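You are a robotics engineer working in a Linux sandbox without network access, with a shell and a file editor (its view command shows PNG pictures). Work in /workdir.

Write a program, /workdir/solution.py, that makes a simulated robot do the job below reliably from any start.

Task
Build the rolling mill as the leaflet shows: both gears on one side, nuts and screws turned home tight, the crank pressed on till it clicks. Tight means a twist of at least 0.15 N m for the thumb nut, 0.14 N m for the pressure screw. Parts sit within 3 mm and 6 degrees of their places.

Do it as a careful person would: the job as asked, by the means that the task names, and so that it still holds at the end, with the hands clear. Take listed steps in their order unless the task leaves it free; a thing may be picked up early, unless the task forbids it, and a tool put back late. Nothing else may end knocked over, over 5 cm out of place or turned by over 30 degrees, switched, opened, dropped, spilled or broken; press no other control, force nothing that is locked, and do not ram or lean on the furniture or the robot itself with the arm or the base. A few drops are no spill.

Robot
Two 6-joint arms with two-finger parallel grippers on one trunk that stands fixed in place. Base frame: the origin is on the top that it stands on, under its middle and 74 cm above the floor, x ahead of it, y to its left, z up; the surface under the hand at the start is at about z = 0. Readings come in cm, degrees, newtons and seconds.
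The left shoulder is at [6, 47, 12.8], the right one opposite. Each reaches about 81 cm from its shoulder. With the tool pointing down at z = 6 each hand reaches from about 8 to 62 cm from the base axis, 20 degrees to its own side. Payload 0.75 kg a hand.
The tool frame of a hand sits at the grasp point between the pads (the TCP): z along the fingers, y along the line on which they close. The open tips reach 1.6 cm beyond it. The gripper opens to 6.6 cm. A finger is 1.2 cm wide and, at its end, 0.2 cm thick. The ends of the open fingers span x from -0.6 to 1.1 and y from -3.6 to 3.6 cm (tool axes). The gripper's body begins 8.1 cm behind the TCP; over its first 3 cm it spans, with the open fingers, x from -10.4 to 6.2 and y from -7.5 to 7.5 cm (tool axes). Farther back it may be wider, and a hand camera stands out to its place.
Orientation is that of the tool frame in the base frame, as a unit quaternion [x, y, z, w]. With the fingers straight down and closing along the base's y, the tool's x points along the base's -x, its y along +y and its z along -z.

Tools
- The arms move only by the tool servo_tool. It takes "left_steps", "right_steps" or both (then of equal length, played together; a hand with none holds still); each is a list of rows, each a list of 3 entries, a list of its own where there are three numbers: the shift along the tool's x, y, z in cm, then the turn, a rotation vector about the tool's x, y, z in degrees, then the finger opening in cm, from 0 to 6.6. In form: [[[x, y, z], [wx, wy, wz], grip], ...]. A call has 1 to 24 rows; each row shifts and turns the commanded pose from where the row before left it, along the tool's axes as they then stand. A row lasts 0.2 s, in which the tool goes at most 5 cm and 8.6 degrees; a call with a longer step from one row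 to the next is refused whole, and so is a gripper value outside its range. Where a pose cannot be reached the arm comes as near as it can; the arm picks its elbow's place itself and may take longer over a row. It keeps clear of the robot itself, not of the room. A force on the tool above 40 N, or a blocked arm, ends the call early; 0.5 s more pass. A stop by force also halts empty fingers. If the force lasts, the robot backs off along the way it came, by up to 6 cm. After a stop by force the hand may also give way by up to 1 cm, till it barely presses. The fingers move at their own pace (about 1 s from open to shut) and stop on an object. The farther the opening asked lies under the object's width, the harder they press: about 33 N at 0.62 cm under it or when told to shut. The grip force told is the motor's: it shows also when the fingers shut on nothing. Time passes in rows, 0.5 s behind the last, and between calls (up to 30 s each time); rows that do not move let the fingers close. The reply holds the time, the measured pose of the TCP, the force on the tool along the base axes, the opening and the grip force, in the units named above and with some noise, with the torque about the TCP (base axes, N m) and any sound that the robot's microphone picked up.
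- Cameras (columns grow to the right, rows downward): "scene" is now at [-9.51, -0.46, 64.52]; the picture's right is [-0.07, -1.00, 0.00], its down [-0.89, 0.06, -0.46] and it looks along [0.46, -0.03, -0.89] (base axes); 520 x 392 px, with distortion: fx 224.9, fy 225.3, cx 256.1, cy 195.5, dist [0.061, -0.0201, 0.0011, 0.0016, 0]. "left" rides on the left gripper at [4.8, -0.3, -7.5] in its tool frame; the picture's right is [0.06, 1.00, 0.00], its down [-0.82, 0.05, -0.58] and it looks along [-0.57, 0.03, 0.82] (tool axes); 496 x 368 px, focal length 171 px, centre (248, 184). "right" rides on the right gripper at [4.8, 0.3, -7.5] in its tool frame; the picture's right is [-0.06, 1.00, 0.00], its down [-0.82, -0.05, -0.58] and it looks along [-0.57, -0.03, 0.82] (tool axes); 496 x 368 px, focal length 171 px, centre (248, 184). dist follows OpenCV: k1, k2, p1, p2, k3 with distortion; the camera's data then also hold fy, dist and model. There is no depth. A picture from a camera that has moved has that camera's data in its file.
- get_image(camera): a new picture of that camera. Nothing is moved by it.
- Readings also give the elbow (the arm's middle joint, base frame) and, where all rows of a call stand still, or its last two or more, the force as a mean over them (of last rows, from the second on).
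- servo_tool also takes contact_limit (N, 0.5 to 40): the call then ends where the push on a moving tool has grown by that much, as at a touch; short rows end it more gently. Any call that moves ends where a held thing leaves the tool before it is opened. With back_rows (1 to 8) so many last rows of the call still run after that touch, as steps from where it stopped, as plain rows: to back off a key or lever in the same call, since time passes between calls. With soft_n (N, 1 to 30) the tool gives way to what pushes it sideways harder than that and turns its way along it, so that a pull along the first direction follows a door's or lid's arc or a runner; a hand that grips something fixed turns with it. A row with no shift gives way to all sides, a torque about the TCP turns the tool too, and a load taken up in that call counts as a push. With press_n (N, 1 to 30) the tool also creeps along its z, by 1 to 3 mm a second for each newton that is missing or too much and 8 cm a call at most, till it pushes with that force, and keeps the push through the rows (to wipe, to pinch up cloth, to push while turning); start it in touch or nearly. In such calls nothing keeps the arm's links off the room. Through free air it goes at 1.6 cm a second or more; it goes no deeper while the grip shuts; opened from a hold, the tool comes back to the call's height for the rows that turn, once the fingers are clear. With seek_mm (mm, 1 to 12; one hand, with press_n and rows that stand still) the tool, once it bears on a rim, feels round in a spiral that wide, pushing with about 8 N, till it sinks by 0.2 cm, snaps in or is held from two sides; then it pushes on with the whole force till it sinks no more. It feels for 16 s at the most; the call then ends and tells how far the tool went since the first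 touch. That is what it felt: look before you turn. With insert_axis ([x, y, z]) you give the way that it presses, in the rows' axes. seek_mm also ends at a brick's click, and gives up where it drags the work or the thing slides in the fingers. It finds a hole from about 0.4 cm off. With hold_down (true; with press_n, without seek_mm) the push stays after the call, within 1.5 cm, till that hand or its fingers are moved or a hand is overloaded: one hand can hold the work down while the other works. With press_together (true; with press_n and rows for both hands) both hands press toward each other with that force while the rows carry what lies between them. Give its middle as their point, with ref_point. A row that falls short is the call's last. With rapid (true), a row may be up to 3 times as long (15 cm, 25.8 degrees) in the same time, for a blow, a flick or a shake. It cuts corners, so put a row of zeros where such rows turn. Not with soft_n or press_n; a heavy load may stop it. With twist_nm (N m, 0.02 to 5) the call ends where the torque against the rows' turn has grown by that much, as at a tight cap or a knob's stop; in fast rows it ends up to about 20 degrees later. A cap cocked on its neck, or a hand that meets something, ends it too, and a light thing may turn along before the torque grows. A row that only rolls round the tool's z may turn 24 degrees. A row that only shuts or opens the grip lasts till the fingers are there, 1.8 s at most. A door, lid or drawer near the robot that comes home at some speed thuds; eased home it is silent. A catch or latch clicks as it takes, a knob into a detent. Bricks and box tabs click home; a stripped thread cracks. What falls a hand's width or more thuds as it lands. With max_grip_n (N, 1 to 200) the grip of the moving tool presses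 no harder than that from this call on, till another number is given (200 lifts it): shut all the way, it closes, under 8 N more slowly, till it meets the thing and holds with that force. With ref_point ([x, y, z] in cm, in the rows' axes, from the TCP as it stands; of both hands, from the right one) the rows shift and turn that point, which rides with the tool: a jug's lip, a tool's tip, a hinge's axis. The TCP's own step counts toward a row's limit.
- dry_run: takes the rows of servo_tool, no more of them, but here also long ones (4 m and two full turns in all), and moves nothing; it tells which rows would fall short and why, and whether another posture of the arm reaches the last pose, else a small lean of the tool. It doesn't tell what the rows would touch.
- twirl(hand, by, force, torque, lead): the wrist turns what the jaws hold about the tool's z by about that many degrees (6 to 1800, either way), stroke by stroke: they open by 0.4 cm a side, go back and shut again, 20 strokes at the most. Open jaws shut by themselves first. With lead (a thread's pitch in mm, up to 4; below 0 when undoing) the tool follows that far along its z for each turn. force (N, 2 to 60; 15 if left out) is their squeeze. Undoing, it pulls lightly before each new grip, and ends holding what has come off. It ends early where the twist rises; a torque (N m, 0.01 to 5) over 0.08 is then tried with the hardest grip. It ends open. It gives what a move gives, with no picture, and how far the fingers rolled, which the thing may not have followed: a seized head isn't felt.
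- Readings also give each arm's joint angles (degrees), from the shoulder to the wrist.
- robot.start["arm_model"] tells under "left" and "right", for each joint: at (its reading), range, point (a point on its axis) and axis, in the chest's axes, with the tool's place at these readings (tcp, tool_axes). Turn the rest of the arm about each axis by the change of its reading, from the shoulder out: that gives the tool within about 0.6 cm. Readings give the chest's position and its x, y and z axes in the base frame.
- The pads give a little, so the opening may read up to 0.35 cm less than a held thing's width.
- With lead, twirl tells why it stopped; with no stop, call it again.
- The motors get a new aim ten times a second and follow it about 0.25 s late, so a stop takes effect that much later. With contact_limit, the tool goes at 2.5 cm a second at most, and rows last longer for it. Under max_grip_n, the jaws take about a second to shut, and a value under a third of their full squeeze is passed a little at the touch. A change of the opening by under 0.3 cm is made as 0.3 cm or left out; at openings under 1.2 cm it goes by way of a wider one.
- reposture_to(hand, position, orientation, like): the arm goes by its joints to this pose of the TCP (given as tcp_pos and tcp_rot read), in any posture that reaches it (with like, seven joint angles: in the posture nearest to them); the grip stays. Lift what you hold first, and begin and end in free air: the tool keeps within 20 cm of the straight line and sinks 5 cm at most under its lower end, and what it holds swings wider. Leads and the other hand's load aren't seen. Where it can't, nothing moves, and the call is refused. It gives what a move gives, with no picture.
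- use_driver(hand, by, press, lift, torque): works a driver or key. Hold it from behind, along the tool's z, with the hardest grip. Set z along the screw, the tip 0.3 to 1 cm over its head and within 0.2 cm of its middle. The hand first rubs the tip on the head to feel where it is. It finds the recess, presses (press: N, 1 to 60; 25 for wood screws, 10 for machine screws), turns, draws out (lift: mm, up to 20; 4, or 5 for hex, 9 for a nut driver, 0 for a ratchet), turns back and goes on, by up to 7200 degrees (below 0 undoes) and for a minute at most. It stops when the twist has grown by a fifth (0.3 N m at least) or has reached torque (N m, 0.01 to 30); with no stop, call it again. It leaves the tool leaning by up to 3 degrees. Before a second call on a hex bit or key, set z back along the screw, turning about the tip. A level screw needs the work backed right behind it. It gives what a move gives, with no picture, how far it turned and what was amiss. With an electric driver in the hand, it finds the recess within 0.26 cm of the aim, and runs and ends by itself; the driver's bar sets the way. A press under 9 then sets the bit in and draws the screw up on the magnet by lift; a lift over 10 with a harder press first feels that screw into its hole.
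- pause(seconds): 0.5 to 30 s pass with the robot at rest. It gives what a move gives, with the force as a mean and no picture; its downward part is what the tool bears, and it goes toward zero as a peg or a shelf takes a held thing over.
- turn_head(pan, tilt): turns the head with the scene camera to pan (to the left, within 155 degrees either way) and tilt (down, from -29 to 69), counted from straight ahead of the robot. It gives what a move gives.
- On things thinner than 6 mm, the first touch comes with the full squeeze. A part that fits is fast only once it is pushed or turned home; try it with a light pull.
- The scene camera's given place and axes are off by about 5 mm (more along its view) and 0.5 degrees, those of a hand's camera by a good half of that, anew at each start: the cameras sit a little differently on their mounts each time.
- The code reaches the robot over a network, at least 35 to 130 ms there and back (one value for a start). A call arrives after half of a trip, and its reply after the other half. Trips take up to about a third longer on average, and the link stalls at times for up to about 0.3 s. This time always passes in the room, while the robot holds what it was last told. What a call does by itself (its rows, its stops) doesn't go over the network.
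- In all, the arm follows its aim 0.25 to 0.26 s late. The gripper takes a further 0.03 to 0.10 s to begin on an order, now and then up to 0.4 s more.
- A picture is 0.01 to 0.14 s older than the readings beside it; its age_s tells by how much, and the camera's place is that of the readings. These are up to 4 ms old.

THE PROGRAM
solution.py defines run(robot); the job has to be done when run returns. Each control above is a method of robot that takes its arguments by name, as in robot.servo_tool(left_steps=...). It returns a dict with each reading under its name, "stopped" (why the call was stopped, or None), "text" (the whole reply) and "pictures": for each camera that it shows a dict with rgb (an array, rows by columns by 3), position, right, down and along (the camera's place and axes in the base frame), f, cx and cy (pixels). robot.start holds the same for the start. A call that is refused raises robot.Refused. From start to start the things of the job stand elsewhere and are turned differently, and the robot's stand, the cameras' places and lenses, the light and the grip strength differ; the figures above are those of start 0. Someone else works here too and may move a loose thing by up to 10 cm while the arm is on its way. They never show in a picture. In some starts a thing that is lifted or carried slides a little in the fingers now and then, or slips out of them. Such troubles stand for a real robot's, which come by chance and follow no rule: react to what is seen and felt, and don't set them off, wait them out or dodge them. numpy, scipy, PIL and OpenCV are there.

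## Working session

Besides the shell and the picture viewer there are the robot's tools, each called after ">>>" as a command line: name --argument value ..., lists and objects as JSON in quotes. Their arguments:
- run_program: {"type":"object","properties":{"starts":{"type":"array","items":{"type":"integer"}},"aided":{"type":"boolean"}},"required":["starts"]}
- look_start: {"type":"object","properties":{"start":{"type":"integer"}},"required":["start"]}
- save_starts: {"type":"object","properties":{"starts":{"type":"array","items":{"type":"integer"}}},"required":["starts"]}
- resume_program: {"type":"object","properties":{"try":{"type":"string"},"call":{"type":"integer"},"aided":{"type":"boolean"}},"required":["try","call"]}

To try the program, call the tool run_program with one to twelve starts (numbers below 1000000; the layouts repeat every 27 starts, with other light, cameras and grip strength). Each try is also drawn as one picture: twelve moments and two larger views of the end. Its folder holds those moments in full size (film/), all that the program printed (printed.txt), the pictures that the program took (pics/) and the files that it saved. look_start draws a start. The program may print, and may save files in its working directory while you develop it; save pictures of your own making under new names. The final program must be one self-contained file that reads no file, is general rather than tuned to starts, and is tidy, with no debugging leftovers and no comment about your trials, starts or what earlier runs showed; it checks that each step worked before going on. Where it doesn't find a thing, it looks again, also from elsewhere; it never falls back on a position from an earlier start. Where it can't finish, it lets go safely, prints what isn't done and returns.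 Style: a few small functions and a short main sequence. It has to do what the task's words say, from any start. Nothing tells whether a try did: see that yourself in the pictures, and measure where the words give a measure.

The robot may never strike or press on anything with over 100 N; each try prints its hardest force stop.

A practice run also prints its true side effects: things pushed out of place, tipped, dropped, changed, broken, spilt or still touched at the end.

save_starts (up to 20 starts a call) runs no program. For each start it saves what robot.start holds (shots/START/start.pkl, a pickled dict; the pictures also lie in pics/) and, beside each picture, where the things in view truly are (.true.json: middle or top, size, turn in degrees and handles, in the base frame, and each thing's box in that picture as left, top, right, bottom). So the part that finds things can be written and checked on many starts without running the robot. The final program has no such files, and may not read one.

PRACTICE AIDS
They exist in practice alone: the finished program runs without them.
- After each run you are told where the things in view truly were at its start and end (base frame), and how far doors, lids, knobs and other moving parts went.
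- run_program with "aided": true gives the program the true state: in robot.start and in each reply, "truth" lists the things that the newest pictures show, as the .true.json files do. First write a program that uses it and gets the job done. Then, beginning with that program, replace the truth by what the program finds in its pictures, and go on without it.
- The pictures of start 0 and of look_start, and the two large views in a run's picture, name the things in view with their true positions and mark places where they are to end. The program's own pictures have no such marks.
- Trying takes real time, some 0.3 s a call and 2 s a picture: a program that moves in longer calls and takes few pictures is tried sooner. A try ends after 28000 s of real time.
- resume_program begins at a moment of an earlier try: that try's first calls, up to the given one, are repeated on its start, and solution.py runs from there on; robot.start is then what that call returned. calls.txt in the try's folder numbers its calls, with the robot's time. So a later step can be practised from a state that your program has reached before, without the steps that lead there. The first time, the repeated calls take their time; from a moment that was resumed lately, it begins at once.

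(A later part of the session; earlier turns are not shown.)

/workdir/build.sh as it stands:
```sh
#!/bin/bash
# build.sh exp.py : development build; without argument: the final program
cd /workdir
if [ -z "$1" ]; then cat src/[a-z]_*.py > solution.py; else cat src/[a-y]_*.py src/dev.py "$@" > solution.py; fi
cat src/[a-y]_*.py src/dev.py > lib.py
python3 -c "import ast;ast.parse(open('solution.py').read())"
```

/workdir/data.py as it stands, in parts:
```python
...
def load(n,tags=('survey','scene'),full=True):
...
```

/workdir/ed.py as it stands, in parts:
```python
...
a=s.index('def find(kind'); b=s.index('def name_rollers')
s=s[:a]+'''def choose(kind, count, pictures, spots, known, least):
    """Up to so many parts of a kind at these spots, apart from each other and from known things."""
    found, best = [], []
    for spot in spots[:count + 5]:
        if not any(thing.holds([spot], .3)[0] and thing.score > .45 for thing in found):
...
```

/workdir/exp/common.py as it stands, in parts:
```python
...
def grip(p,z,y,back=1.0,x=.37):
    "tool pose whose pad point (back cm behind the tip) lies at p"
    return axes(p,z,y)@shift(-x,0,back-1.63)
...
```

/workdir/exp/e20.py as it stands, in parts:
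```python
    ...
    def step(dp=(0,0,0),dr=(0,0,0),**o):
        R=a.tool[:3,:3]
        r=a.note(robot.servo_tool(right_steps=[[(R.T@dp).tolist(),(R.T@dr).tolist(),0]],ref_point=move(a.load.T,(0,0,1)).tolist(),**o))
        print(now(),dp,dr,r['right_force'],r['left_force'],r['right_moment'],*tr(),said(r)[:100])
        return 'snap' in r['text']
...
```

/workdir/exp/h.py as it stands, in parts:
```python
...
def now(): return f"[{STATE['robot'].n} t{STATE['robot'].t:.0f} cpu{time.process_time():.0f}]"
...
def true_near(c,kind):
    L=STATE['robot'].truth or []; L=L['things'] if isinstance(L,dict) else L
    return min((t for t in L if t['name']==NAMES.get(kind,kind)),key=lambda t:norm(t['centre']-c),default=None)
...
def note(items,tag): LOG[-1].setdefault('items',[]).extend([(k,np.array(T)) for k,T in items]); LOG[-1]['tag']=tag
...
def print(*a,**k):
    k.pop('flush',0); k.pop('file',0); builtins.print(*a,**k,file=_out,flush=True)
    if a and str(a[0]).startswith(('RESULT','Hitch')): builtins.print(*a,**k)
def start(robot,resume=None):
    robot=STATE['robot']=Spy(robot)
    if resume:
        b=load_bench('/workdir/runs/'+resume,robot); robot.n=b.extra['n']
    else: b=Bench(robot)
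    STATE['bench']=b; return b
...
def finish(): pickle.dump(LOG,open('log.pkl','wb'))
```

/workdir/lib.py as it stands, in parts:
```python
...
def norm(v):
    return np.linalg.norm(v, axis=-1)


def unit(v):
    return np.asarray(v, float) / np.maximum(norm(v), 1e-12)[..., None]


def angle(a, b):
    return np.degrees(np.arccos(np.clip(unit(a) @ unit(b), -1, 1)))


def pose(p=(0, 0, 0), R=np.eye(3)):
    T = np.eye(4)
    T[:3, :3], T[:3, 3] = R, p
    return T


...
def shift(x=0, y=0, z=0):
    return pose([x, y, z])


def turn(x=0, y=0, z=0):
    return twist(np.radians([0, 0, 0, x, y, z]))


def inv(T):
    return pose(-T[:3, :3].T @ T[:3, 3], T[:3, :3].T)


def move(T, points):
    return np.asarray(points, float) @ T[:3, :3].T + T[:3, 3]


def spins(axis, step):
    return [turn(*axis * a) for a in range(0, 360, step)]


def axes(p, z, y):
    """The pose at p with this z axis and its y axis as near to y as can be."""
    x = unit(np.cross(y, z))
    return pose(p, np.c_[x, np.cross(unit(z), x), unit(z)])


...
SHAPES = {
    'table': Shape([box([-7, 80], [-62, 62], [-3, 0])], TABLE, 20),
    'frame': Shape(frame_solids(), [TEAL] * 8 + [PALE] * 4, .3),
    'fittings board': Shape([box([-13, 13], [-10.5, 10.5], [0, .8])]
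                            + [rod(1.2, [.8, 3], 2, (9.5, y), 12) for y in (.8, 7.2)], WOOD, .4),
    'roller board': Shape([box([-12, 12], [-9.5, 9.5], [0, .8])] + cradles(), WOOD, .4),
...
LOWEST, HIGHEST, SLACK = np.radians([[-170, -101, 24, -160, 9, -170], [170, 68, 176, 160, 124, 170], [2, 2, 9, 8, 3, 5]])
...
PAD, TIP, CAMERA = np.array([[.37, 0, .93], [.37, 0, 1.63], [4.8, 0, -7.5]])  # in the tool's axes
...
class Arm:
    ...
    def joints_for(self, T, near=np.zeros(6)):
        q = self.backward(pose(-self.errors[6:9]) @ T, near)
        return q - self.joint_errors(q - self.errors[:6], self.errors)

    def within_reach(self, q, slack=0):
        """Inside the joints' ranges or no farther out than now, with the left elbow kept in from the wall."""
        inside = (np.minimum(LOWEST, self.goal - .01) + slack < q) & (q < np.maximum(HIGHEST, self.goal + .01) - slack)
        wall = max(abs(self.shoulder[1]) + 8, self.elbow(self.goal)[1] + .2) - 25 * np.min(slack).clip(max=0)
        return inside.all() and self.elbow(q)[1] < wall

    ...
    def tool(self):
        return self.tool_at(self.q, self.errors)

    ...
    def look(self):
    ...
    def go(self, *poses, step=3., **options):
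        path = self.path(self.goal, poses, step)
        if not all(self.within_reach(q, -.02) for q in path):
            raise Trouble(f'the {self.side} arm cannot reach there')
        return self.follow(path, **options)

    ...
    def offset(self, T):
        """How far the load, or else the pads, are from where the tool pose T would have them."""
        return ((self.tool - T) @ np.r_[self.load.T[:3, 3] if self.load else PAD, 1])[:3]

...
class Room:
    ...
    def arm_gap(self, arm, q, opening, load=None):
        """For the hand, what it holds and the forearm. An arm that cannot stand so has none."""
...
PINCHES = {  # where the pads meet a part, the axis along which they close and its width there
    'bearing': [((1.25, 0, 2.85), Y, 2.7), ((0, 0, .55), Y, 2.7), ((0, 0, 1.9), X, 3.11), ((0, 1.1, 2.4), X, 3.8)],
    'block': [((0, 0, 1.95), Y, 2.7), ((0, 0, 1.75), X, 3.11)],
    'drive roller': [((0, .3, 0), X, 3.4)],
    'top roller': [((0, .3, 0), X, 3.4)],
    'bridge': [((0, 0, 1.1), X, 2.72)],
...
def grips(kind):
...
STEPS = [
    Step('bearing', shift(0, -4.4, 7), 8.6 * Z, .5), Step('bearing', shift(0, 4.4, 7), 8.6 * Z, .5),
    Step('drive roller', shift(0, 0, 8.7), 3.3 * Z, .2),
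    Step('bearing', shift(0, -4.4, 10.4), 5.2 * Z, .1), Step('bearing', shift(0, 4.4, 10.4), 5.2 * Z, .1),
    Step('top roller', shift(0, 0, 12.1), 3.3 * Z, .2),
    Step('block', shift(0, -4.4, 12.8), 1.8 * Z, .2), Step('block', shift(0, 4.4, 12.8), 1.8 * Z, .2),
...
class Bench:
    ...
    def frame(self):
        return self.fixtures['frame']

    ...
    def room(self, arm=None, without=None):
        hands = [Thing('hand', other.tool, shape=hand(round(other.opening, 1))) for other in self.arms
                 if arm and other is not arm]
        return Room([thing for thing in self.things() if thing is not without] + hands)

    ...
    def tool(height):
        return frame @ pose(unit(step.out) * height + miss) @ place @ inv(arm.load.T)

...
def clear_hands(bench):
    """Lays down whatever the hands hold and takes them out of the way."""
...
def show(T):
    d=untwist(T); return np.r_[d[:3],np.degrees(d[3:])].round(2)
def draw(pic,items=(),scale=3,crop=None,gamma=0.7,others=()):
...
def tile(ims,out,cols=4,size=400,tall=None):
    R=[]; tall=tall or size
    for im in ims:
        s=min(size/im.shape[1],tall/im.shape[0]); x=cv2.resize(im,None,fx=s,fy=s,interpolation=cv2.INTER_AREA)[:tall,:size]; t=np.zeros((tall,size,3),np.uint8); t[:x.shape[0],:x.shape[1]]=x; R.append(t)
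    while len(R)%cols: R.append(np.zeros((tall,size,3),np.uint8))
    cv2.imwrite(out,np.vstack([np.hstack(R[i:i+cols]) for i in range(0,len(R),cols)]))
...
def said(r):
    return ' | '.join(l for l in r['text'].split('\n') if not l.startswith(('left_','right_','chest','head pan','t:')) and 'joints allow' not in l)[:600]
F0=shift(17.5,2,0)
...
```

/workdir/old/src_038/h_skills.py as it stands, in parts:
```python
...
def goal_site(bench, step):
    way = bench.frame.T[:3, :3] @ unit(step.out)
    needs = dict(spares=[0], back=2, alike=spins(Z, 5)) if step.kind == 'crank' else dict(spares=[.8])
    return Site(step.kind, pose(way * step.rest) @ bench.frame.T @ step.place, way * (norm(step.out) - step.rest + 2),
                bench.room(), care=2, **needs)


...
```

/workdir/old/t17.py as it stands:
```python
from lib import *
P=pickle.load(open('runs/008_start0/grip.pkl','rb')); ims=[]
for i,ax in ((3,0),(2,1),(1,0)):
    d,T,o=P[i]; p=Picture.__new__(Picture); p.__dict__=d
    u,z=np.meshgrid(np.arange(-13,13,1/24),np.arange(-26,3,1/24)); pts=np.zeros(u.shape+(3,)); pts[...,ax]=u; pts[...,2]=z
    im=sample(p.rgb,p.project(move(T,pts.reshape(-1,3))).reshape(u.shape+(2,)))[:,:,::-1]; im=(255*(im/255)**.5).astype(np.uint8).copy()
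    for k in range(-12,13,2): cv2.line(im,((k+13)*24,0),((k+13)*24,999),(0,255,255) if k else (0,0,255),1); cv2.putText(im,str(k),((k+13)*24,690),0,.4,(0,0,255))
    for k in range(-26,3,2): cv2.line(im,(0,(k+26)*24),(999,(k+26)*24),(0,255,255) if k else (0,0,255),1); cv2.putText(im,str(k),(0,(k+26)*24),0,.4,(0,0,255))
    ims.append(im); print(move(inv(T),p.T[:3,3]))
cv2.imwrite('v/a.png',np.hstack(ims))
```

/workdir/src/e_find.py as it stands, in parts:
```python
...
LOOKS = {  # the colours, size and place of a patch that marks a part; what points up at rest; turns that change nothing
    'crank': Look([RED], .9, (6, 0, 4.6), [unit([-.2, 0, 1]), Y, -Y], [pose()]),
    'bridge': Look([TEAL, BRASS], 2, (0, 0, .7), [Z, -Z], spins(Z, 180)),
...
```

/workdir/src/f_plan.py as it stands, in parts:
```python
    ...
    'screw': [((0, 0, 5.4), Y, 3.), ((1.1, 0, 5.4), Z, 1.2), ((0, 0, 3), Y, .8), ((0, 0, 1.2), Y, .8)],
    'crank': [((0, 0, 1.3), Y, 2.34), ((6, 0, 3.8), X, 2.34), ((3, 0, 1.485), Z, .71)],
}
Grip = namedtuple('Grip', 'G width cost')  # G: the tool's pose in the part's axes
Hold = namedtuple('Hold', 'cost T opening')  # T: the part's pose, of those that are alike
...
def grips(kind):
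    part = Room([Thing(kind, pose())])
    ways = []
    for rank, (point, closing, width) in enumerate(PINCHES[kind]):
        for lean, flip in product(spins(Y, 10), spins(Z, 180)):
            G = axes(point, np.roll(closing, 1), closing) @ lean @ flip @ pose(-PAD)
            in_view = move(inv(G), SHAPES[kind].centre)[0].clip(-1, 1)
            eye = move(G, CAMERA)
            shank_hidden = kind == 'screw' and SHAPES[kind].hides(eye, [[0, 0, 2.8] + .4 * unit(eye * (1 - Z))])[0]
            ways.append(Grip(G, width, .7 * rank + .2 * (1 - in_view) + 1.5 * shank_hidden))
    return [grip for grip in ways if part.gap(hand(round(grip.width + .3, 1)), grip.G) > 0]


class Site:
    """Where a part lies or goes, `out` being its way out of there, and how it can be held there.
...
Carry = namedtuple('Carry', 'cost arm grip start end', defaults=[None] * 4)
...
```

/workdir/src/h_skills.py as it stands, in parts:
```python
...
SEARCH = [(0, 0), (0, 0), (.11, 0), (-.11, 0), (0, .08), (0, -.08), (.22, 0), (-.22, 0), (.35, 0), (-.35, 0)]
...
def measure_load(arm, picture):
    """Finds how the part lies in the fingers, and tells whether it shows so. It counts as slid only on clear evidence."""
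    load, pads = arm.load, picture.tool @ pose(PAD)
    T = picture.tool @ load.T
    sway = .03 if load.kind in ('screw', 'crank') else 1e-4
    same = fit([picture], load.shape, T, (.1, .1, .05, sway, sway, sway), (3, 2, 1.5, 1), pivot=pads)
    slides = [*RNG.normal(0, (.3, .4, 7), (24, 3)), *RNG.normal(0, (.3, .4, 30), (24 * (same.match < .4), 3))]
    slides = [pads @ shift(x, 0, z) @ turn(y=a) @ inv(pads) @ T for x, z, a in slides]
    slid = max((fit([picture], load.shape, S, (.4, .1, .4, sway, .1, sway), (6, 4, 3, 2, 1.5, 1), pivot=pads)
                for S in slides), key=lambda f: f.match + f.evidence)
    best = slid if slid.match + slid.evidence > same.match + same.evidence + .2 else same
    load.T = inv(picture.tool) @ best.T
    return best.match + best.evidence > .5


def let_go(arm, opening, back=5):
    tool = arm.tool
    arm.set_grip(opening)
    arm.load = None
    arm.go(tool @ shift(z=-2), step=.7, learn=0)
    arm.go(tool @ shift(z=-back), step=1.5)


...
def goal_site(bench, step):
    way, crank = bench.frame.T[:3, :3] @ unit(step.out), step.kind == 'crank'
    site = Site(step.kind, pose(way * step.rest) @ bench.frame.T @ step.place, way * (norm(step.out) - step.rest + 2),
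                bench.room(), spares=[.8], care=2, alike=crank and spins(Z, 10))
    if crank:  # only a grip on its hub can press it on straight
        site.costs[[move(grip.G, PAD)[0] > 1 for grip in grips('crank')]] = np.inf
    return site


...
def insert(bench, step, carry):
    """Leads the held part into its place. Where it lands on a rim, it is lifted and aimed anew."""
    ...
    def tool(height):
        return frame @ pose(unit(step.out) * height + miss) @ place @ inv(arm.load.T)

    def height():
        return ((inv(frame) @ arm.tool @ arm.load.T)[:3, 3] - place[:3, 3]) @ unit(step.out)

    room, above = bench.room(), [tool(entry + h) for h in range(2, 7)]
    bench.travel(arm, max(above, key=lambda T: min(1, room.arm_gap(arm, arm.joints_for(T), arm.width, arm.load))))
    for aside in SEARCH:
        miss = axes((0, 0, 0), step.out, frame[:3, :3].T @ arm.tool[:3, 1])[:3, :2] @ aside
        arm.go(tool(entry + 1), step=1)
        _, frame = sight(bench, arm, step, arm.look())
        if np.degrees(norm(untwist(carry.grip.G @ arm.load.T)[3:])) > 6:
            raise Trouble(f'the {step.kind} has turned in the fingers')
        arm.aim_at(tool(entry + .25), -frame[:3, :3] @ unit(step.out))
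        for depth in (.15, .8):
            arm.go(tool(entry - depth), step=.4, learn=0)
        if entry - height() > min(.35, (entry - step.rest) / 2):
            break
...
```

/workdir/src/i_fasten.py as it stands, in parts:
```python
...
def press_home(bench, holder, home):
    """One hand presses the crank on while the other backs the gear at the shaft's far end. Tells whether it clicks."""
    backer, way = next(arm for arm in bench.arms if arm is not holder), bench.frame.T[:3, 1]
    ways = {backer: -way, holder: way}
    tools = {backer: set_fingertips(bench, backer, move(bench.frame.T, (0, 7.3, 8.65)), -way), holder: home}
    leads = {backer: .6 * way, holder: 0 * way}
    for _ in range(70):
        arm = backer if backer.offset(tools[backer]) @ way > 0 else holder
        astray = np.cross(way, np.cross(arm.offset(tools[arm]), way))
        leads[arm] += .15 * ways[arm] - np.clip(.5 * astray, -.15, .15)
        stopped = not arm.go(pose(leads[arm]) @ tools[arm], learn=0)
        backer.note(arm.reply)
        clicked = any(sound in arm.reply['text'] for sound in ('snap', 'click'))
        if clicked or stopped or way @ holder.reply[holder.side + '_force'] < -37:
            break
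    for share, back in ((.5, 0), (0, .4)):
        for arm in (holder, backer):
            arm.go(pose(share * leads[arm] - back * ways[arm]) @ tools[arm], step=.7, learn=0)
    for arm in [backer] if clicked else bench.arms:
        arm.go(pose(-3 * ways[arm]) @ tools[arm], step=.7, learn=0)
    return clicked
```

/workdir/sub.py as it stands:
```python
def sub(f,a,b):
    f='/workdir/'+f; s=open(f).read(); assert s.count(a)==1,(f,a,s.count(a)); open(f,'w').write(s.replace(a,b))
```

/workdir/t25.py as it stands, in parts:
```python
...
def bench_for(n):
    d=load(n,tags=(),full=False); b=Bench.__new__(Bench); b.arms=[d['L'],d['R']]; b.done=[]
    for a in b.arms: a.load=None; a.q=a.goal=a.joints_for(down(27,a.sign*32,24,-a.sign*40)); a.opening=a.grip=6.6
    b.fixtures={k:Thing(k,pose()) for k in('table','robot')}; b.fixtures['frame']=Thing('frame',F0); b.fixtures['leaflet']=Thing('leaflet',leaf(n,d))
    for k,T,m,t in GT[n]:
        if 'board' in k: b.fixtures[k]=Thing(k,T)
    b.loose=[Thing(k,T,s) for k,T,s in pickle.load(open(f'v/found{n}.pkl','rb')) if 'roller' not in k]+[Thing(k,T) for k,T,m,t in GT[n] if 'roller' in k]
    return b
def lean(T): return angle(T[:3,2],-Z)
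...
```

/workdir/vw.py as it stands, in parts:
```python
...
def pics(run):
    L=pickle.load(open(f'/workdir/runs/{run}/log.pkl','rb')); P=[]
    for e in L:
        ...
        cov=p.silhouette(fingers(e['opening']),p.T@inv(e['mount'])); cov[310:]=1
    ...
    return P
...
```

View /workdir/v/a.png

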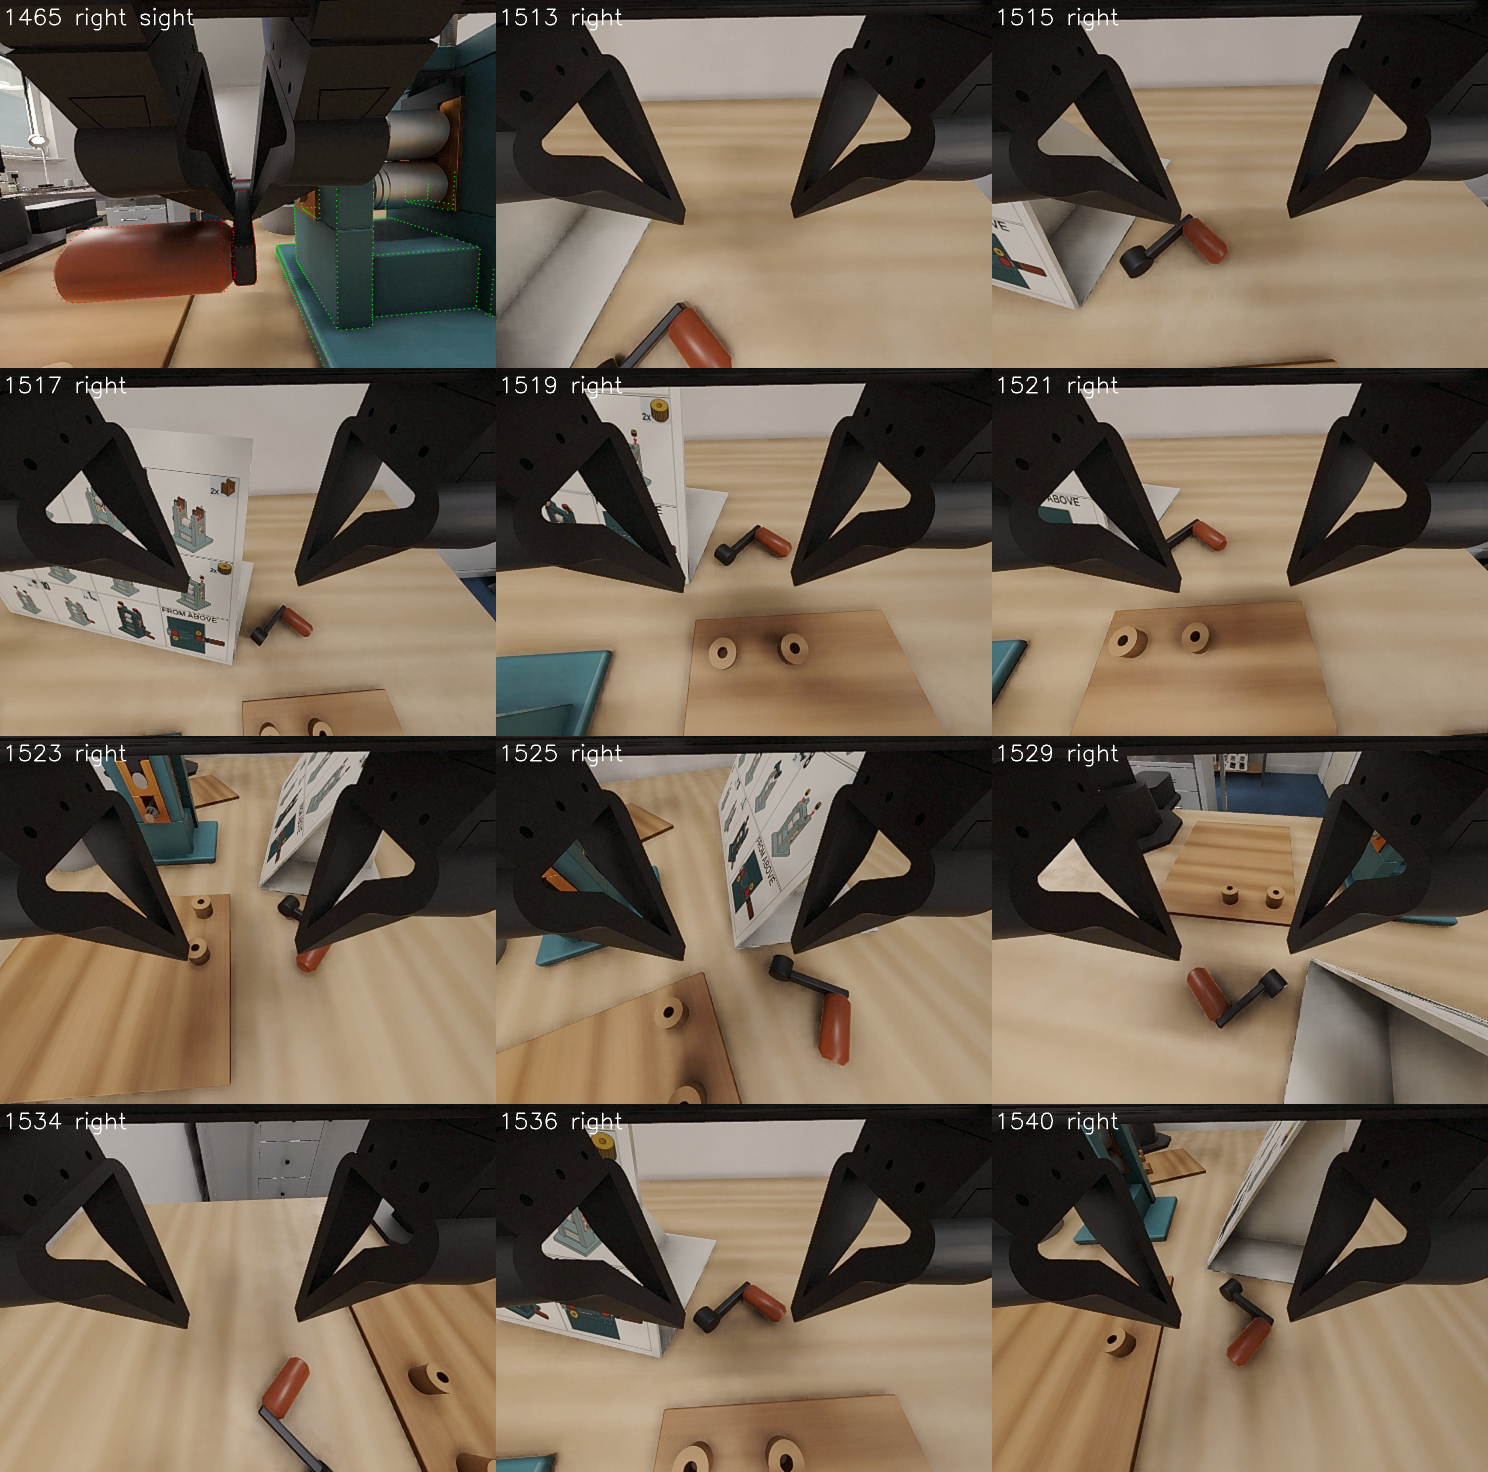

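```bash
cd /workdir; cat > exp/e21.py <<'E'
def run(robot):
    b=start(robot,'038_start18/c1667.pkl'); robot=b.robot; a=b.arms[1]
    def tr():
        a.look(); c=true_near(a.tool[:3,3],'crank'); d=true_near(a.tool[:3,3],'drive roller'); f=true_near(a.tool[:3,3],'frame')
        return c['centre'],c['yaw'],c['tilt'],d and d['centre'],f['centre'],f['yaw'],show(inv(b.frame.T)@a.tool@a.load.T)
    print(*tr())
    for k in range(2):
        R=a.tool[:3,:3]
        r=a.note(robot.servo_tool(right_steps=[[[0,0,0],[0,0,0],0]]*3,press_n=10,seek_mm=5,insert_axis=(R.T@Y).tolist()))
        print(now(),r['right_force'],*tr(),said(r))
    finish()
E
./build.sh exp/h.py exp/e21.py
```

```text
(no output)
```

>>> resume_program --try "038_start18" --call 1564 --aided true

```text
start 18: the program ran to its end; ended at 2957 s after 5 calls; force stops 2, the hardest at 40 N; side effects: mill crank is still touched; picture: runs/042_start18/film.png
truly, at the start (base frame, cm): bronze bearing middle [5.8, -15.1, 2.5], turned 40.0 degrees; bronze bearing middle [5.0, -23.0, 2.5], turned -90.0 degrees; bronze bearing middle [13.4, -35.2, 2.1], turned -66.0 degrees; bronze bearing middle [11.8, -16.2, 2.5], turned -90.0 degrees; pressure block middle [11.8, -23.0, 1.9], turned -90.0 degrees; pressure block middle [3.3, -30.2, 1.9], turned 83.0 degrees; drive roller middle [7.6, 22.1, 2.9], turned -46.0 degrees; top roller middle [13.0, 25.8, 2.9], turned -48.0 degrees; mill bridge middle [20.1, 33.9, 1.7], turned 59.0 degrees; thumb nut middle [15.1, -11.6, 1.0], turned 19.0 degrees; pressure screw middle [24.0, -13.5, 2.3], turned 106.0 degrees; thumb nut middle [19.9, -23.1, 1.5], turned -93.0 degrees; pressure screw middle [39.2, -27.9, 1.5], turned 46.0 degrees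; mill crank middle [21.5, -29.2, 2.0], turned 0.0 degrees; roller board middle [15.1, 26.1, 1.6], turned -64.0 degrees; fittings board middle [14.5, -23.0, 1.5], turned -90.0 degrees
truly, at the end (base frame, cm): bronze bearing middle [17.5, -2.3, 8.7], turned -90.0 degrees; bronze bearing middle [17.5, 6.5, 12.2], turned -90.0 degrees; bronze bearing middle [17.5, 6.5, 8.7], turned 90.0 degrees; pressure block middle [17.4, 6.5, 14.0], turned -90.0 degrees; drive roller middle [17.5, 2.0, 8.6], turned 0.0 degrees; top roller middle [17.5, 2.7, 12.0], turned -169.0 degrees; mill bridge middle [17.6, 2.0, 16.5], turned 90.0 degrees; thumb nut middle [14.9, 6.5, 17.7], turned -22.0 degrees; pressure screw middle [17.6, -2.4, 18.1], turned 112.0 degrees; pressure screw middle [17.5, 6.4, 18.1], turned -120.0 degrees; mill crank middle [20.2, -8.9, 9.3], turned 5.0 degrees; mill frame middle [17.5, 2.1, 8.9], turned -90.0 degrees; fittings board middle [14.5, -23.0, 1.5], turned -90.0 degrees; roller board middle [15.2, 26.1, 1.6], turned -64.0 degrees; rolling mill leaflet middle [46.6, 6.6, 13.3], turned -105.0 degrees
```

```bash
cd /workdir; cut -c1-820 runs/042_start18/log.txt
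```

```text
[20.2, -9.3, 7.9] 2.0 89 [17.5, 1.8, 8.6] [17.5, 2.0, 8.9] -90.0 [ 0.   -7.85  8.75 90.98  8.07 -9.08]
[1669 t2939 cpu1] [-6.0, -23.3, -4.0] [20.2, -9.0, 8.8] 3.0 86 [17.5, 2.0, 8.6] [17.5, 2.1, 8.9] -90.0 [ -0.01  -7.59   9.59  88.32  10.23 -10.5 ] the right tool went since the first touch: [-0.09, 0.1, 0.82] | stops so far: 2, the hardest at 40 N
[1671 t2956 cpu1] [-3.9, -18.2, 4.6] [20.2, -8.9, 9.3] 5.0 86 [17.5, 2.0, 8.6] [17.5, 2.1, 8.9] -90.0 [ -0.06  -7.5   10.25  89.09  11.2  -10.03] the right tool went since the first touch: [-0.03, 0.09, 0.64] | stops so far: 2, the hardest at 40 N
```

```bash
cd /workdir; export OMP_NUM_THREADS=1 OPENBLAS_NUM_THREADS=1; cat > t48.py <<'E'
from t25 import *
import lib
b=bench_for(10); b.done=STEPS[:13]; b.loose=[]; a=b.arms[1]; room=b.room()
for x in (2.3,2.6,3.):
    lib.PINCHES['crank']=[((x,0,1.485),Z,.71)]; grips.cache_clear(); print('x',x,len(grips('crank')))
    rows=[]
    for g in grips('crank'):
        for sp in range(0,360,5):
            T=F0@STEPS[13].place@turn(z=sp); tool=T@g.G; q=a.joints_for(tool)
            if lean(tool)<70 and a.within_reach(q,SLACK):
                gap=room.arm_gap(a,q,.7)
                if gap>0: rows.append((round(gap,2),round(lean(tool)),'arm',round(np.degrees(np.arctan2(T[2,0],T[0,0]))),'cam side',round(move(inv(g.G),(6,0,4))[0],1),'rel',round(angle(g.G[:3,2],X))))
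    for L in (35,40,45,50,55,60,65):
        for s in (1,-1):
            r=[t for t in rows if t[1]==L and t[5]*s>0]
            if r: print('  ',*sorted(r)[::-1][:3])
E
python3 t48.py
```

```text
x 2.3 26
   (np.float64(0.07), 45, 'arm', -5, 'cam side', np.float64(-2.5), 'rel', 130) (np.float64(0.05), 45, 'arm', -15, 'cam side', np.float64(-2.8), 'rel', 120)
   (np.float64(0.0), 50, 'arm', -10, 'cam side', np.float64(3.2), 'rel', 130)
   (np.float64(0.18), 50, 'arm', -10, 'cam side', np.float64(-2.5), 'rel', 130) (np.float64(0.14), 50, 'arm', -20, 'cam side', np.float64(-2.8), 'rel', 120) (np.float64(0.06), 50, 'arm', -30, 'cam side', np.float64(-3.1), 'rel', 110)
   (np.float64(0.13), 55, 'arm', -15, 'cam side', np.float64(3.2), 'rel', 130) (np.float64(0.07), 55, 'arm', -25, 'cam side', np.float64(3.6), 'rel', 120)
   (np.float64(0.25), 55, 'arm', -15, 'cam side', np.float64(-2.5), 'rel', 130) (np.float64(0.18), 55, 'arm', -25, 'cam side', np.float64(-2.8), 'rel', 120) (np.float64(0.11), 55, 'arm', -35, 'cam side', np.float64(-3.1), 'rel', 110)
   (np.float64(0.19), 60, 'arm', -20, 'cam side', np.float64(3.2), 'rel', 130) (np.float64(0.17), 60, 'arm', -30, 'cam side', np.float64(3.6), 'rel', 120) (np.float64(0.08), 60, 'arm', -40, 'cam side', np.float64(3.8), 'rel', 110)
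   (np.float64(0.36), 60, 'arm', -20, 'cam side', np.float64(-2.5), 'rel', 130) (np.float64(0.28), 60, 'arm', -30, 'cam side', np.float64(-2.8), 'rel', 120) (np.float64(0.18), 60, 'arm', -40, 'cam side', np.float64(-3.1), 'rel', 110)
   (np.float64(0.3), 65, 'arm', -25, 'cam side', np.float64(3.2), 'rel', 130) (np.float64(0.18), 65, 'arm', -35, 'cam side', np.float64(3.6), 'rel', 120) (np.float64(0.12), 65, 'arm', -45, 'cam side', np.float64(3.8), 'rel', 110)
   (np.float64(0.37), 65, 'arm', -25, 'cam side', np.float64(-2.5), 'rel', 130) (np.float64(0.32), 65, 'arm', -35, 'cam side', np.float64(-2.8), 'rel', 120) (np.float64(0.08), 65, 'arm', -45, 'cam side', np.float64(-3.1), 'rel', 110)
x 2.6 28
   (np.float64(0.09), 40, 'arm', -10, 'cam side', np.float64(-2.6), 'rel', 120)
   (np.float64(0.02), 45, 'arm', -5, 'cam side', np.float64(3.0), 'rel', 130)
   (np.float64(0.18), 45, 'arm', -15, 'cam side', np.float64(-2.6), 'rel', 120) (np.float64(0.13), 45, 'arm', -25, 'cam side', np.float64(-2.8), 'rel', 110)
   (np.float64(0.18), 50, 'arm', -10, 'cam side', np.float64(3.0), 'rel', 130) (np.float64(0.12), 50, 'arm', -20, 'cam side', np.float64(3.3), 'rel', 120)
   (np.float64(0.27), 50, 'arm', -20, 'cam side', np.float64(-2.6), 'rel', 120) (np.float64(0.18), 50, 'arm', -30, 'cam side', np.float64(-2.8), 'rel', 110) (np.float64(0.08), 50, 'arm', -40, 'cam side', np.float64(-3.0), 'rel', 100)
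   (np.float64(0.26), 55, 'arm', -15, 'cam side', np.float64(3.0), 'rel', 130) (np.float64(0.18), 55, 'arm', -25, 'cam side', np.float64(3.3), 'rel', 120) (np.float64(0.08), 55, 'arm', -35, 'cam side', np.float64(3.6), 'rel', 110)
   (np.float64(0.32), 55, 'arm', -25, 'cam side', np.float64(-2.6), 'rel', 120) (np.float64(0.19), 55, 'arm', -35, 'cam side', np.float64(-2.8), 'rel', 110) (np.float64(0.11), 55, 'arm', -45, 'cam side', np.float64(-3.0), 'rel', 100)
   (np.float64(0.37), 60, 'arm', -20, 'cam side', np.float64(3.0), 'rel', 130) (np.float64(0.28), 60, 'arm', -30, 'cam side', np.float64(3.3), 'rel', 120) (np.float64(0.18), 60, 'arm', -40, 'cam side', np.float64(3.6), 'rel', 110)
   (np.float64(0.35), 60, 'arm', -30, 'cam side', np.float64(-2.6), 'rel', 120) (np.float64(0.25), 60, 'arm', -40, 'cam side', np.float64(-2.8), 'rel', 110) (np.float64(0.13), 60, 'arm', -50, 'cam side', np.float64(-3.0), 'rel', 100)
   (np.float64(0.37), 65, 'arm', -25, 'cam side', np.float64(3.0), 'rel', 130) (np.float64(0.33), 65, 'arm', -35, 'cam side', np.float64(3.3), 'rel', 120) (np.float64(0.18), 65, 'arm', -45, 'cam side', np.float64(3.6), 'rel', 110)
   (np.float64(0.21), 65, 'arm', -35, 'cam side', np.float64(-2.6), 'rel', 120)
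x 3.0 32
   (np.float64(0.14), 35, 'arm', -5, 'cam side', np.float64(-2.2), 'rel', 120) (np.float64(0.12), 35, 'arm', -15, 'cam side', np.float64(-2.4), 'rel', 110) (np.float64(0.08), 35, 'arm', -175, 'cam side', np.float64(-2.2), 'rel', 120)
   (np.float64(0.07), 40, 'arm', 0, 'cam side', np.float64(2.7), 'rel', 130) (np.float64(0.07), 40, 'arm', -10, 'cam side', np.float64(3.0), 'rel', 120)
   (np.float64(0.26), 40, 'arm', -10, 'cam side', np.float64(-2.2), 'rel', 120) (np.float64(0.18), 40, 'arm', -20, 'cam side', np.float64(-2.4), 'rel', 110) (np.float64(0.1), 40, 'arm', -30, 'cam side', np.float64(-2.6), 'rel', 100)
   (np.float64(0.22), 45, 'arm', -5, 'cam side', np.float64(2.7), 'rel', 130) (np.float64(0.18), 45, 'arm', -15, 'cam side', np.float64(3.0), 'rel', 120) (np.float64(0.12), 45, 'arm', -25, 'cam side', np.float64(3.2), 'rel', 110)
   (np.float64(0.37), 45, 'arm', -15, 'cam side', np.float64(-2.2), 'rel', 120) (np.float64(0.29), 45, 'arm', -25, 'cam side', np.float64(-2.4), 'rel', 110) (np.float64(0.17), 45, 'arm', -35, 'cam side', np.float64(-2.6), 'rel', 100)
   (np.float64(0.37), 50, 'arm', -10, 'cam side', np.float64(2.7), 'rel', 130) (np.float64(0.28), 50, 'arm', -20, 'cam side', np.float64(3.0), 'rel', 120) (np.float64(0.16), 50, 'arm', -30, 'cam side', np.float64(3.2), 'rel', 110)
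   (np.float64(0.38), 50, 'arm', -20, 'cam side', np.float64(-2.2), 'rel', 120) (np.float64(0.32), 50, 'arm', -30, 'cam side', np.float64(-2.4), 'rel', 110) (np.float64(0.18), 50, 'arm', -40, 'cam side', np.float64(-2.6), 'rel', 100)
   (np.float64(0.4), 55, 'arm', -15, 'cam side', np.float64(2.7), 'rel', 130) (np.float64(0.37), 55, 'arm', -25, 'cam side', np.float64(3.0), 'rel', 120) (np.float64(0.23), 55, 'arm', -35, 'cam side', np.float64(3.2), 'rel', 110)
   (np.float64(0.47), 55, 'arm', -25, 'cam side', np.float64(-2.2), 'rel', 120) (np.float64(0.36), 55, 'arm', -35, 'cam side', np.float64(-2.4), 'rel', 110) (np.float64(0.18), 55, 'arm', -45, 'cam side', np.float64(-2.6), 'rel', 100)
   (np.float64(0.55), 60, 'arm', -20, 'cam side', np.float64(2.7), 'rel', 130) (np.float64(0.37), 60, 'arm', -30, 'cam side', np.float64(3.0), 'rel', 120) (np.float64(0.3), 60, 'arm', -40, 'cam side', np.float64(3.2), 'rel', 110)
   (np.float64(0.5), 60, 'arm', -30, 'cam side', np.float64(-2.2), 'rel', 120) (np.float64(0.37), 60, 'arm', -40, 'cam side', np.float64(-2.4), 'rel', 110) (np.float64(0.21), 60, 'arm', -50, 'cam side', np.float64(-2.6), 'rel', 100)
   (np.float64(0.55), 65, 'arm', -25, 'cam side', np.float64(2.7), 'rel', 130) (np.float64(0.41), 65, 'arm', -35, 'cam side', np.float64(3.0), 'rel', 120) (np.float64(0.32), 65, 'arm', -45, 'cam side', np.float64(3.2), 'rel', 110)
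```

```bash
cd /workdir; export OMP_NUM_THREADS=1; python3 - <<'E'
from vw import *
ims=[]
for r,ns in (('038_start18',(1277,1282,1557,1562)),('038_start10',(1036,1037,1038,1039,1040,1041,1042,1043))):
    for p in pics(r):
        if p.n in ns and p.items: ims.append(draw(p,p.items,2)); print(r,p.n,p.tag)
tile(ims,'v/a.png',3,620,460)
E
```

```text
038_start18 1277 load
038_start18 1282 load
038_start18 1557 load
038_start18 1562 sight
038_start10 1038 sight
```

View /workdir/v/a.png

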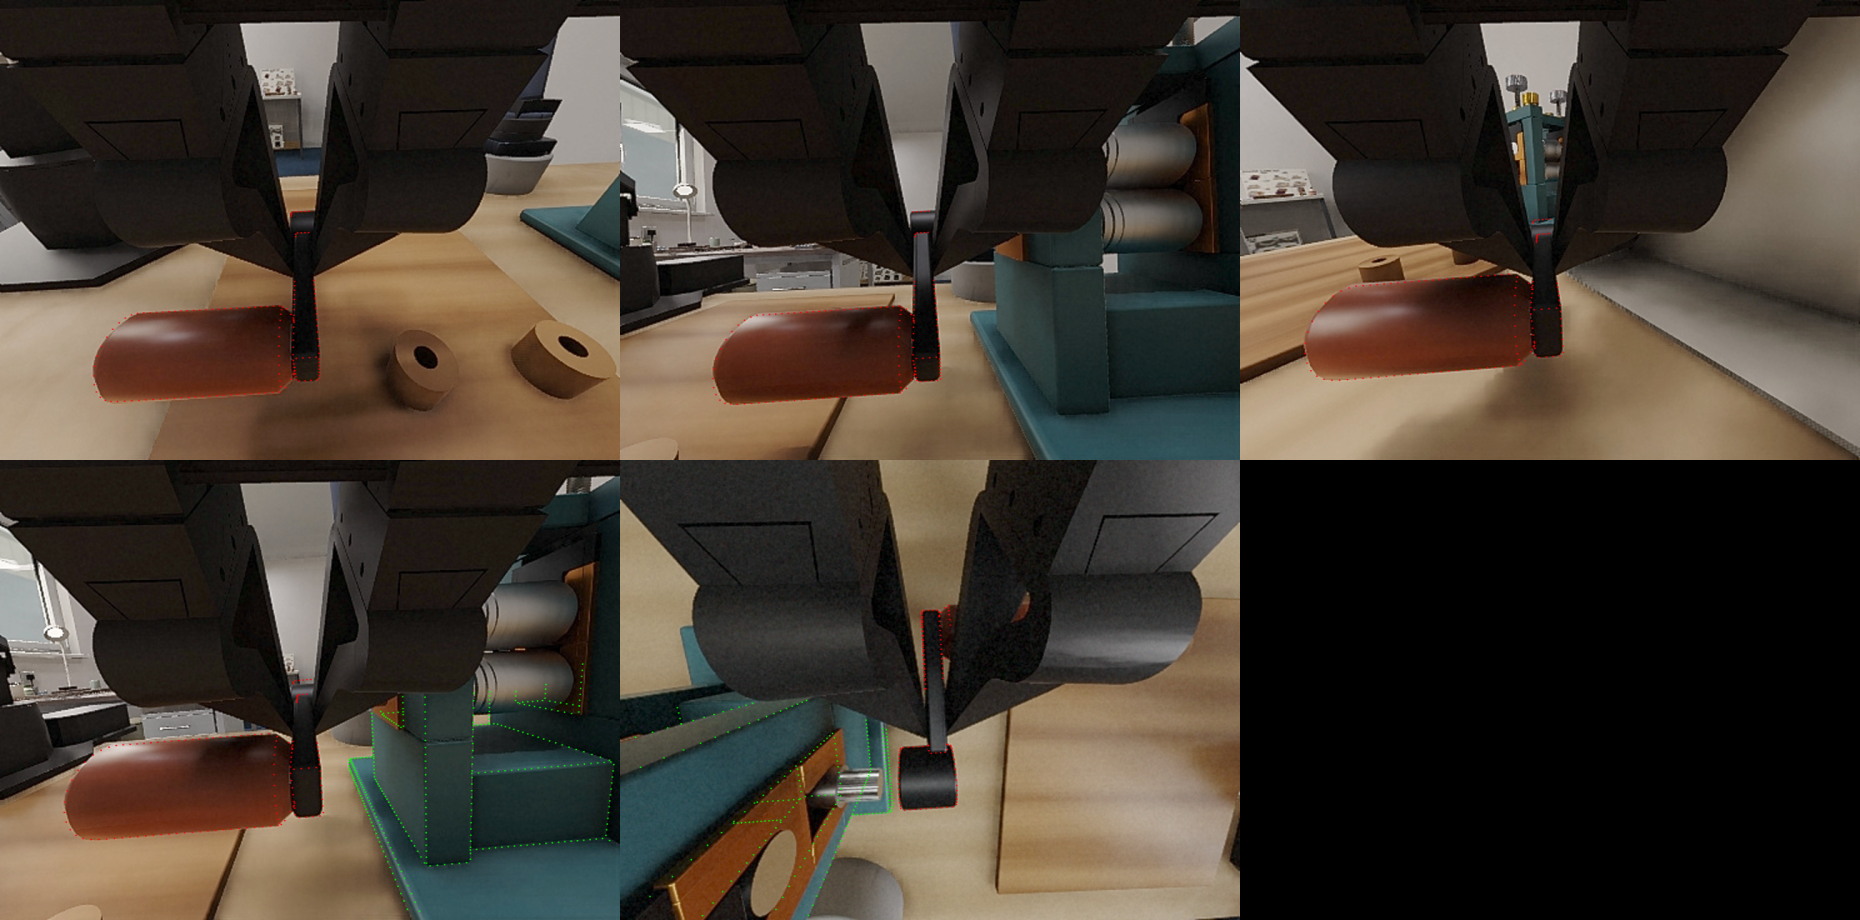

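```bash
cd /workdir; export OMP_NUM_THREADS=1 OPENBLAS_NUM_THREADS=1; cat > ed.py <<'E'
from sub import sub
sub('src/f_plan.py',"""    'crank': [((0, 0, 1.3), Y, 2.34), ((6, 0, 3.8), X, 2.34), ((3, 0, 1.485), Z, .71)],""","""    'crank': [((2.8, 0, 1.485), Z, .71)],""")
sub('src/e_find.py',"[unit([-.2, 0, 1]), Y, -Y]","[Y, -Y]")
sub('src/f_plan.py',"""            in_view = move(inv(G), SHAPES[kind].centre)[0].clip(-1, 1)
""","""            in_view = move(inv(G), Z if kind == 'crank' else SHAPES[kind].centre)[0].clip(-1, 1)
""")
sub('src/h_skills.py',"""    way, crank = bench.frame.T[:3, :3] @ unit(step.out), step.kind == 'crank'
    site = Site(step.kind, pose(way * step.rest) @ bench.frame.T @ step.place, way * (norm(step.out) - step.rest + 2),
                bench.room(), spares=[.8], care=2, alike=crank and spins(Z, 10))
    if crank:  # only a grip on its hub can press it on straight
        site.costs[[move(grip.G, PAD)[0] > 1 for grip in grips('crank')]] = np.inf
    return site
""","""    way = bench.frame.T[:3, :3] @ unit(step.out)
    needs = dict(spares=[0], least=.22, back=2, alike=spins(Z, 5)) if step.kind == 'crank' else dict(spares=[.8])
    return Site(step.kind, pose(way * step.rest) @ bench.frame.T @ step.place, way * (norm(step.out) - step.rest + 2),
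                bench.room(), care=2, **needs)
""")
sub('src/h_skills.py',"sway = .03 if load.kind in ('screw', 'crank') else 1e-4","sway = {'screw': .03, 'crank': .004}.get(load.kind, 1e-4)")
sub('src/h_skills.py',"""    for aside in SEARCH:
        miss = axes((0, 0, 0), step.out, frame[:3, :3].T @ arm.tool[:3, 1])[:3, :2] @ aside
""","""    surest = place[:3, 0] if step.kind == 'crank' else (place @ inv(arm.load.T))[:3, 1]
    for aside in SEARCH:
        miss = axes((0, 0, 0), step.out, surest)[:3, :2] @ aside
""")
sub('src/i_fasten.py',"""    leads = {backer: .6 * way, holder: 0 * way}
    for _ in range(70):
        arm = backer if backer.offset(tools[backer]) @ way > 0 else holder
        astray = np.cross(way, np.cross(arm.offset(tools[arm]), way))
        leads[arm] += .15 * ways[arm] - np.clip(.5 * astray, -.15, .15)
        stopped = not arm.go(pose(leads[arm]) @ tools[arm], learn=0)
        backer.note(arm.reply)
        clicked = any(sound in arm.reply['text'] for sound in ('snap', 'click'))
        if clicked or stopped or way @ holder.reply[holder.side + '_force'] < -37:
            break
""","""    leads, shaft, rocking = {backer: .6 * way, holder: 0 * way}, bench.frame.T @ shift(z=8.65), cycle([3, 6, 9, 6, 3, 0])
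    for _ in range(80):
        arm = backer if backer.offset(tools[backer]) @ way > 0 else holder
        push = -ways[arm] @ arm.reply[arm.side + '_force']
        if arm is holder and push > 24:
            tools[holder] = shaft @ turn(y=next(rocking)) @ inv(shaft) @ home
        astray = np.cross(way, np.cross(arm.offset(tools[arm]), way))
        leads[arm] += .15 * (push < 34) * ways[arm] - np.clip(.5 * astray, -.15, .15)
        stopped = not arm.go(pose(leads[arm]) @ tools[arm], learn=0)
        for each in bench.arms:
            each.note(arm.reply)
        clicked = any(sound in arm.reply['text'] for sound in ('snap', 'click'))
        if clicked or stopped:
            break
""")
E
python3 ed.py; cat > exp/e22.py <<'E'
def run(robot):
    STATE['watch']=1
    b=start(robot,'038_start18/c1667.pkl'); a=b.arms[1]; a.aim=a.q-a.droop; a.goal=a.q; st=STEPS[-1]
    a.go(pose(-Y)@a.tool)
    now_=a.tool@a.load.T; g=goal_site(b,st)
    T=max(g.poses,key=lambda P:(P[:3,:3]*now_[:3,:3]).sum())
    carry=Carry(0,a,Grip(inv(a.load.T),.71,0),None,Hold(0,T,0))
    try:
        r=press_home(b,a,insert(b,st,carry)); print('RESULT',r)
        b.done=STEPS; let_go(a,a.width+.8,back=2); b.robot.pause(seconds=3); clear_hands(b)
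    except Trouble as e: print('RESULT',e)
    finish()
E
./build.sh exp/h.py exp/e22.py
```

```text
(no output)
```

>>> resume_program --try "038_start18" --call 1564 --aided true

```text
start 18: the program ran to its end; ended at 2959 s after 30 calls; force stops 0; side effects: mill crank is still touched; picture: runs/043_start18/film.png
truly, at the start (base frame, cm): bronze bearing middle [5.8, -15.1, 2.5], turned 40.0 degrees; bronze bearing middle [5.0, -23.0, 2.5], turned -90.0 degrees; bronze bearing middle [13.4, -35.2, 2.1], turned -66.0 degrees; bronze bearing middle [11.8, -16.2, 2.5], turned -90.0 degrees; pressure block middle [11.8, -23.0, 1.9], turned -90.0 degrees; pressure block middle [3.3, -30.2, 1.9], turned 83.0 degrees; drive roller middle [7.6, 22.1, 2.9], turned -46.0 degrees; top roller middle [13.0, 25.8, 2.9], turned -48.0 degrees; mill bridge middle [20.1, 33.9, 1.7], turned 59.0 degrees; thumb nut middle [15.1, -11.6, 1.0], turned 19.0 degrees; pressure screw middle [24.0, -13.5, 2.3], turned 106.0 degrees; thumb nut middle [19.9, -23.1, 1.5], turned -93.0 degrees; pressure screw middle [39.2, -27.9, 1.5], turned 46.0 degrees; mill crank middle [21.5, -29.2, 2.0], turned 0.0 degrees; roller board middle [15.1, 26.1, 1.6], turned -64.0 degrees; fittings board middle [14.5, -23.0, 1.5], turned -90.0 degrees
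truly, at the end (base frame, cm): bronze bearing middle [17.5, -2.4, 8.7], turned -89.0 degrees; bronze bearing middle [17.4, 6.5, 12.2], turned -89.0 degrees; bronze bearing middle [17.5, 6.5, 8.7], turned 91.0 degrees; pressure block middle [17.5, -2.4, 14.0], turned -89.0 degrees; pressure block middle [17.4, 6.5, 14.0], turned -90.0 degrees; drive roller middle [17.5, 1.9, 8.6], turned -179.0 degrees; top roller middle [17.5, 2.7, 12.0], turned -89.0 degrees; mill bridge middle [17.6, 2.0, 16.5], turned 90.0 degrees; thumb nut middle [14.9, 6.4, 17.7], turned -22.0 degrees; pressure screw middle [17.6, -2.4, 18.1], turned 112.0 degrees; thumb nut middle [20.1, -2.3, 17.7], turned -110.0 degrees; pressure screw middle [17.5, 6.4, 18.1], turned -120.0 degrees; mill crank middle [20.6, -10.2, 7.7], turned 2.0 degrees; mill frame middle [17.5, 2.0, 8.9], turned -90.0 degrees; fittings board middle [14.5, -23.0, 1.5], turned -90.0 degrees; roller board middle [15.2, 26.1, 1.6], turned -64.0 degrees
RESULT the crank has slid in the fingers
```

```bash
cd /workdir; cut -c1-200 runs/043_start18/log.txt
```

```text
   load [1671 t2925 cpu1] moved [-0.01  0.03  0.01 -0.13 -0.1   0.03] est [ 20.42 -10.09   8.51] tilt 89.8 TRUE [20.3, -10.2, 8.2] 87 3.0
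   sight [1671 t2925 cpu2] top [-0.12  0.13  0.07  0.02 -0.02  0.24]
   aimed [1673 t2930 cpu2] [0.04 0.01 0.  ]
     push [1674 t2930 cpu2] [ 0.   -1.35  0.  ] [ 0.21 -1.49 -0.  ] [-5.2, -9.1, -0.8]
     push [1675 t2932 cpu2] [ 0.  -0.7  0. ] [ 0.23 -1.42 -0.05] [-8.1, -21.1, 1.9]
     push [1676 t2932 cpu2] [ 0.  -2.4  0. ] [ 0.34 -2.32 -0.26] [6.0, 7.0, -2.7]
   load [1678 t2933 cpu2] moved [ 0.01 -0.01 -0.03  0.07  0.06  0.  ] est [20.6  -9.96  7.97] tilt 89.8 TRUE [20.5, -10.1, 7.6] 88 3.0
   sight [1678 t2933 cpu4] top [-0.14  0.1   0.1   0.03 -0.05  0.06]
   aimed [1684 t2945 cpu4] [ 0.   -0.    0.01]
     push [1685 t2946 cpu4] [ 0.   -1.35  0.  ] [ 0.09 -1.43 -0.02] [-4.9, -6.1, -1.0]
     push [1686 t2947 cpu4] [ 0.  -0.7  0. ] [ 0.12 -1.4  -0.01] [-8.6, -19.3, 0.5]
     push [1687 t2948 cpu4] [ 0.  -2.4 -0. ] [ 0.17 -2.49 -0.22] [5.9, 7.3, -2.1]
   load [1689 t2949 cpu4] moved [-0.11  0.02 -0.05 -0.01  0.   -0.04] est [ 20.36 -10.15   7.92] tilt 89.9 TRUE [20.3, -10.3, 7.6] 88 3.0
   sight [1689 t2949 cpu5] top [-0.14  0.15  0.09  0.   -0.01  0.05]
   aimed [1692 t2956 cpu5] [-0.01  0.09  0.02]
     push [1693 t2956 cpu5] [-0.02 -1.35 -0.11] [ 0.13 -1.41 -0.17] [-5.3, -8.8, -1.0]
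     push [1694 t2958 cpu5] [-0.02 -0.7  -0.11] [ 0.14 -1.39 -0.18] [-6.6, -17.4, 0.4]
     push [1695 t2958 cpu5] [-0.02 -2.4  -0.11] [ 0.26 -2.46 -0.34] [5.0, 7.4, -1.8]
   load [1697 t2959 cpu5] moved [-1.49 -1.91 -0.78  1.02  1.65 35.36] est [ 19.84 -10.85   8.51] tilt 88.6 TRUE [20.6, -10.2, 7.7] 88 2.0
   TROUBLE in sight [1697 t2959 cpu5] the crank has slid in the fingers
   TROUBLE in insert [1697 t2959 cpu5] the crank has slid in the fingers
RESULT the crank has slid in the fingers
```

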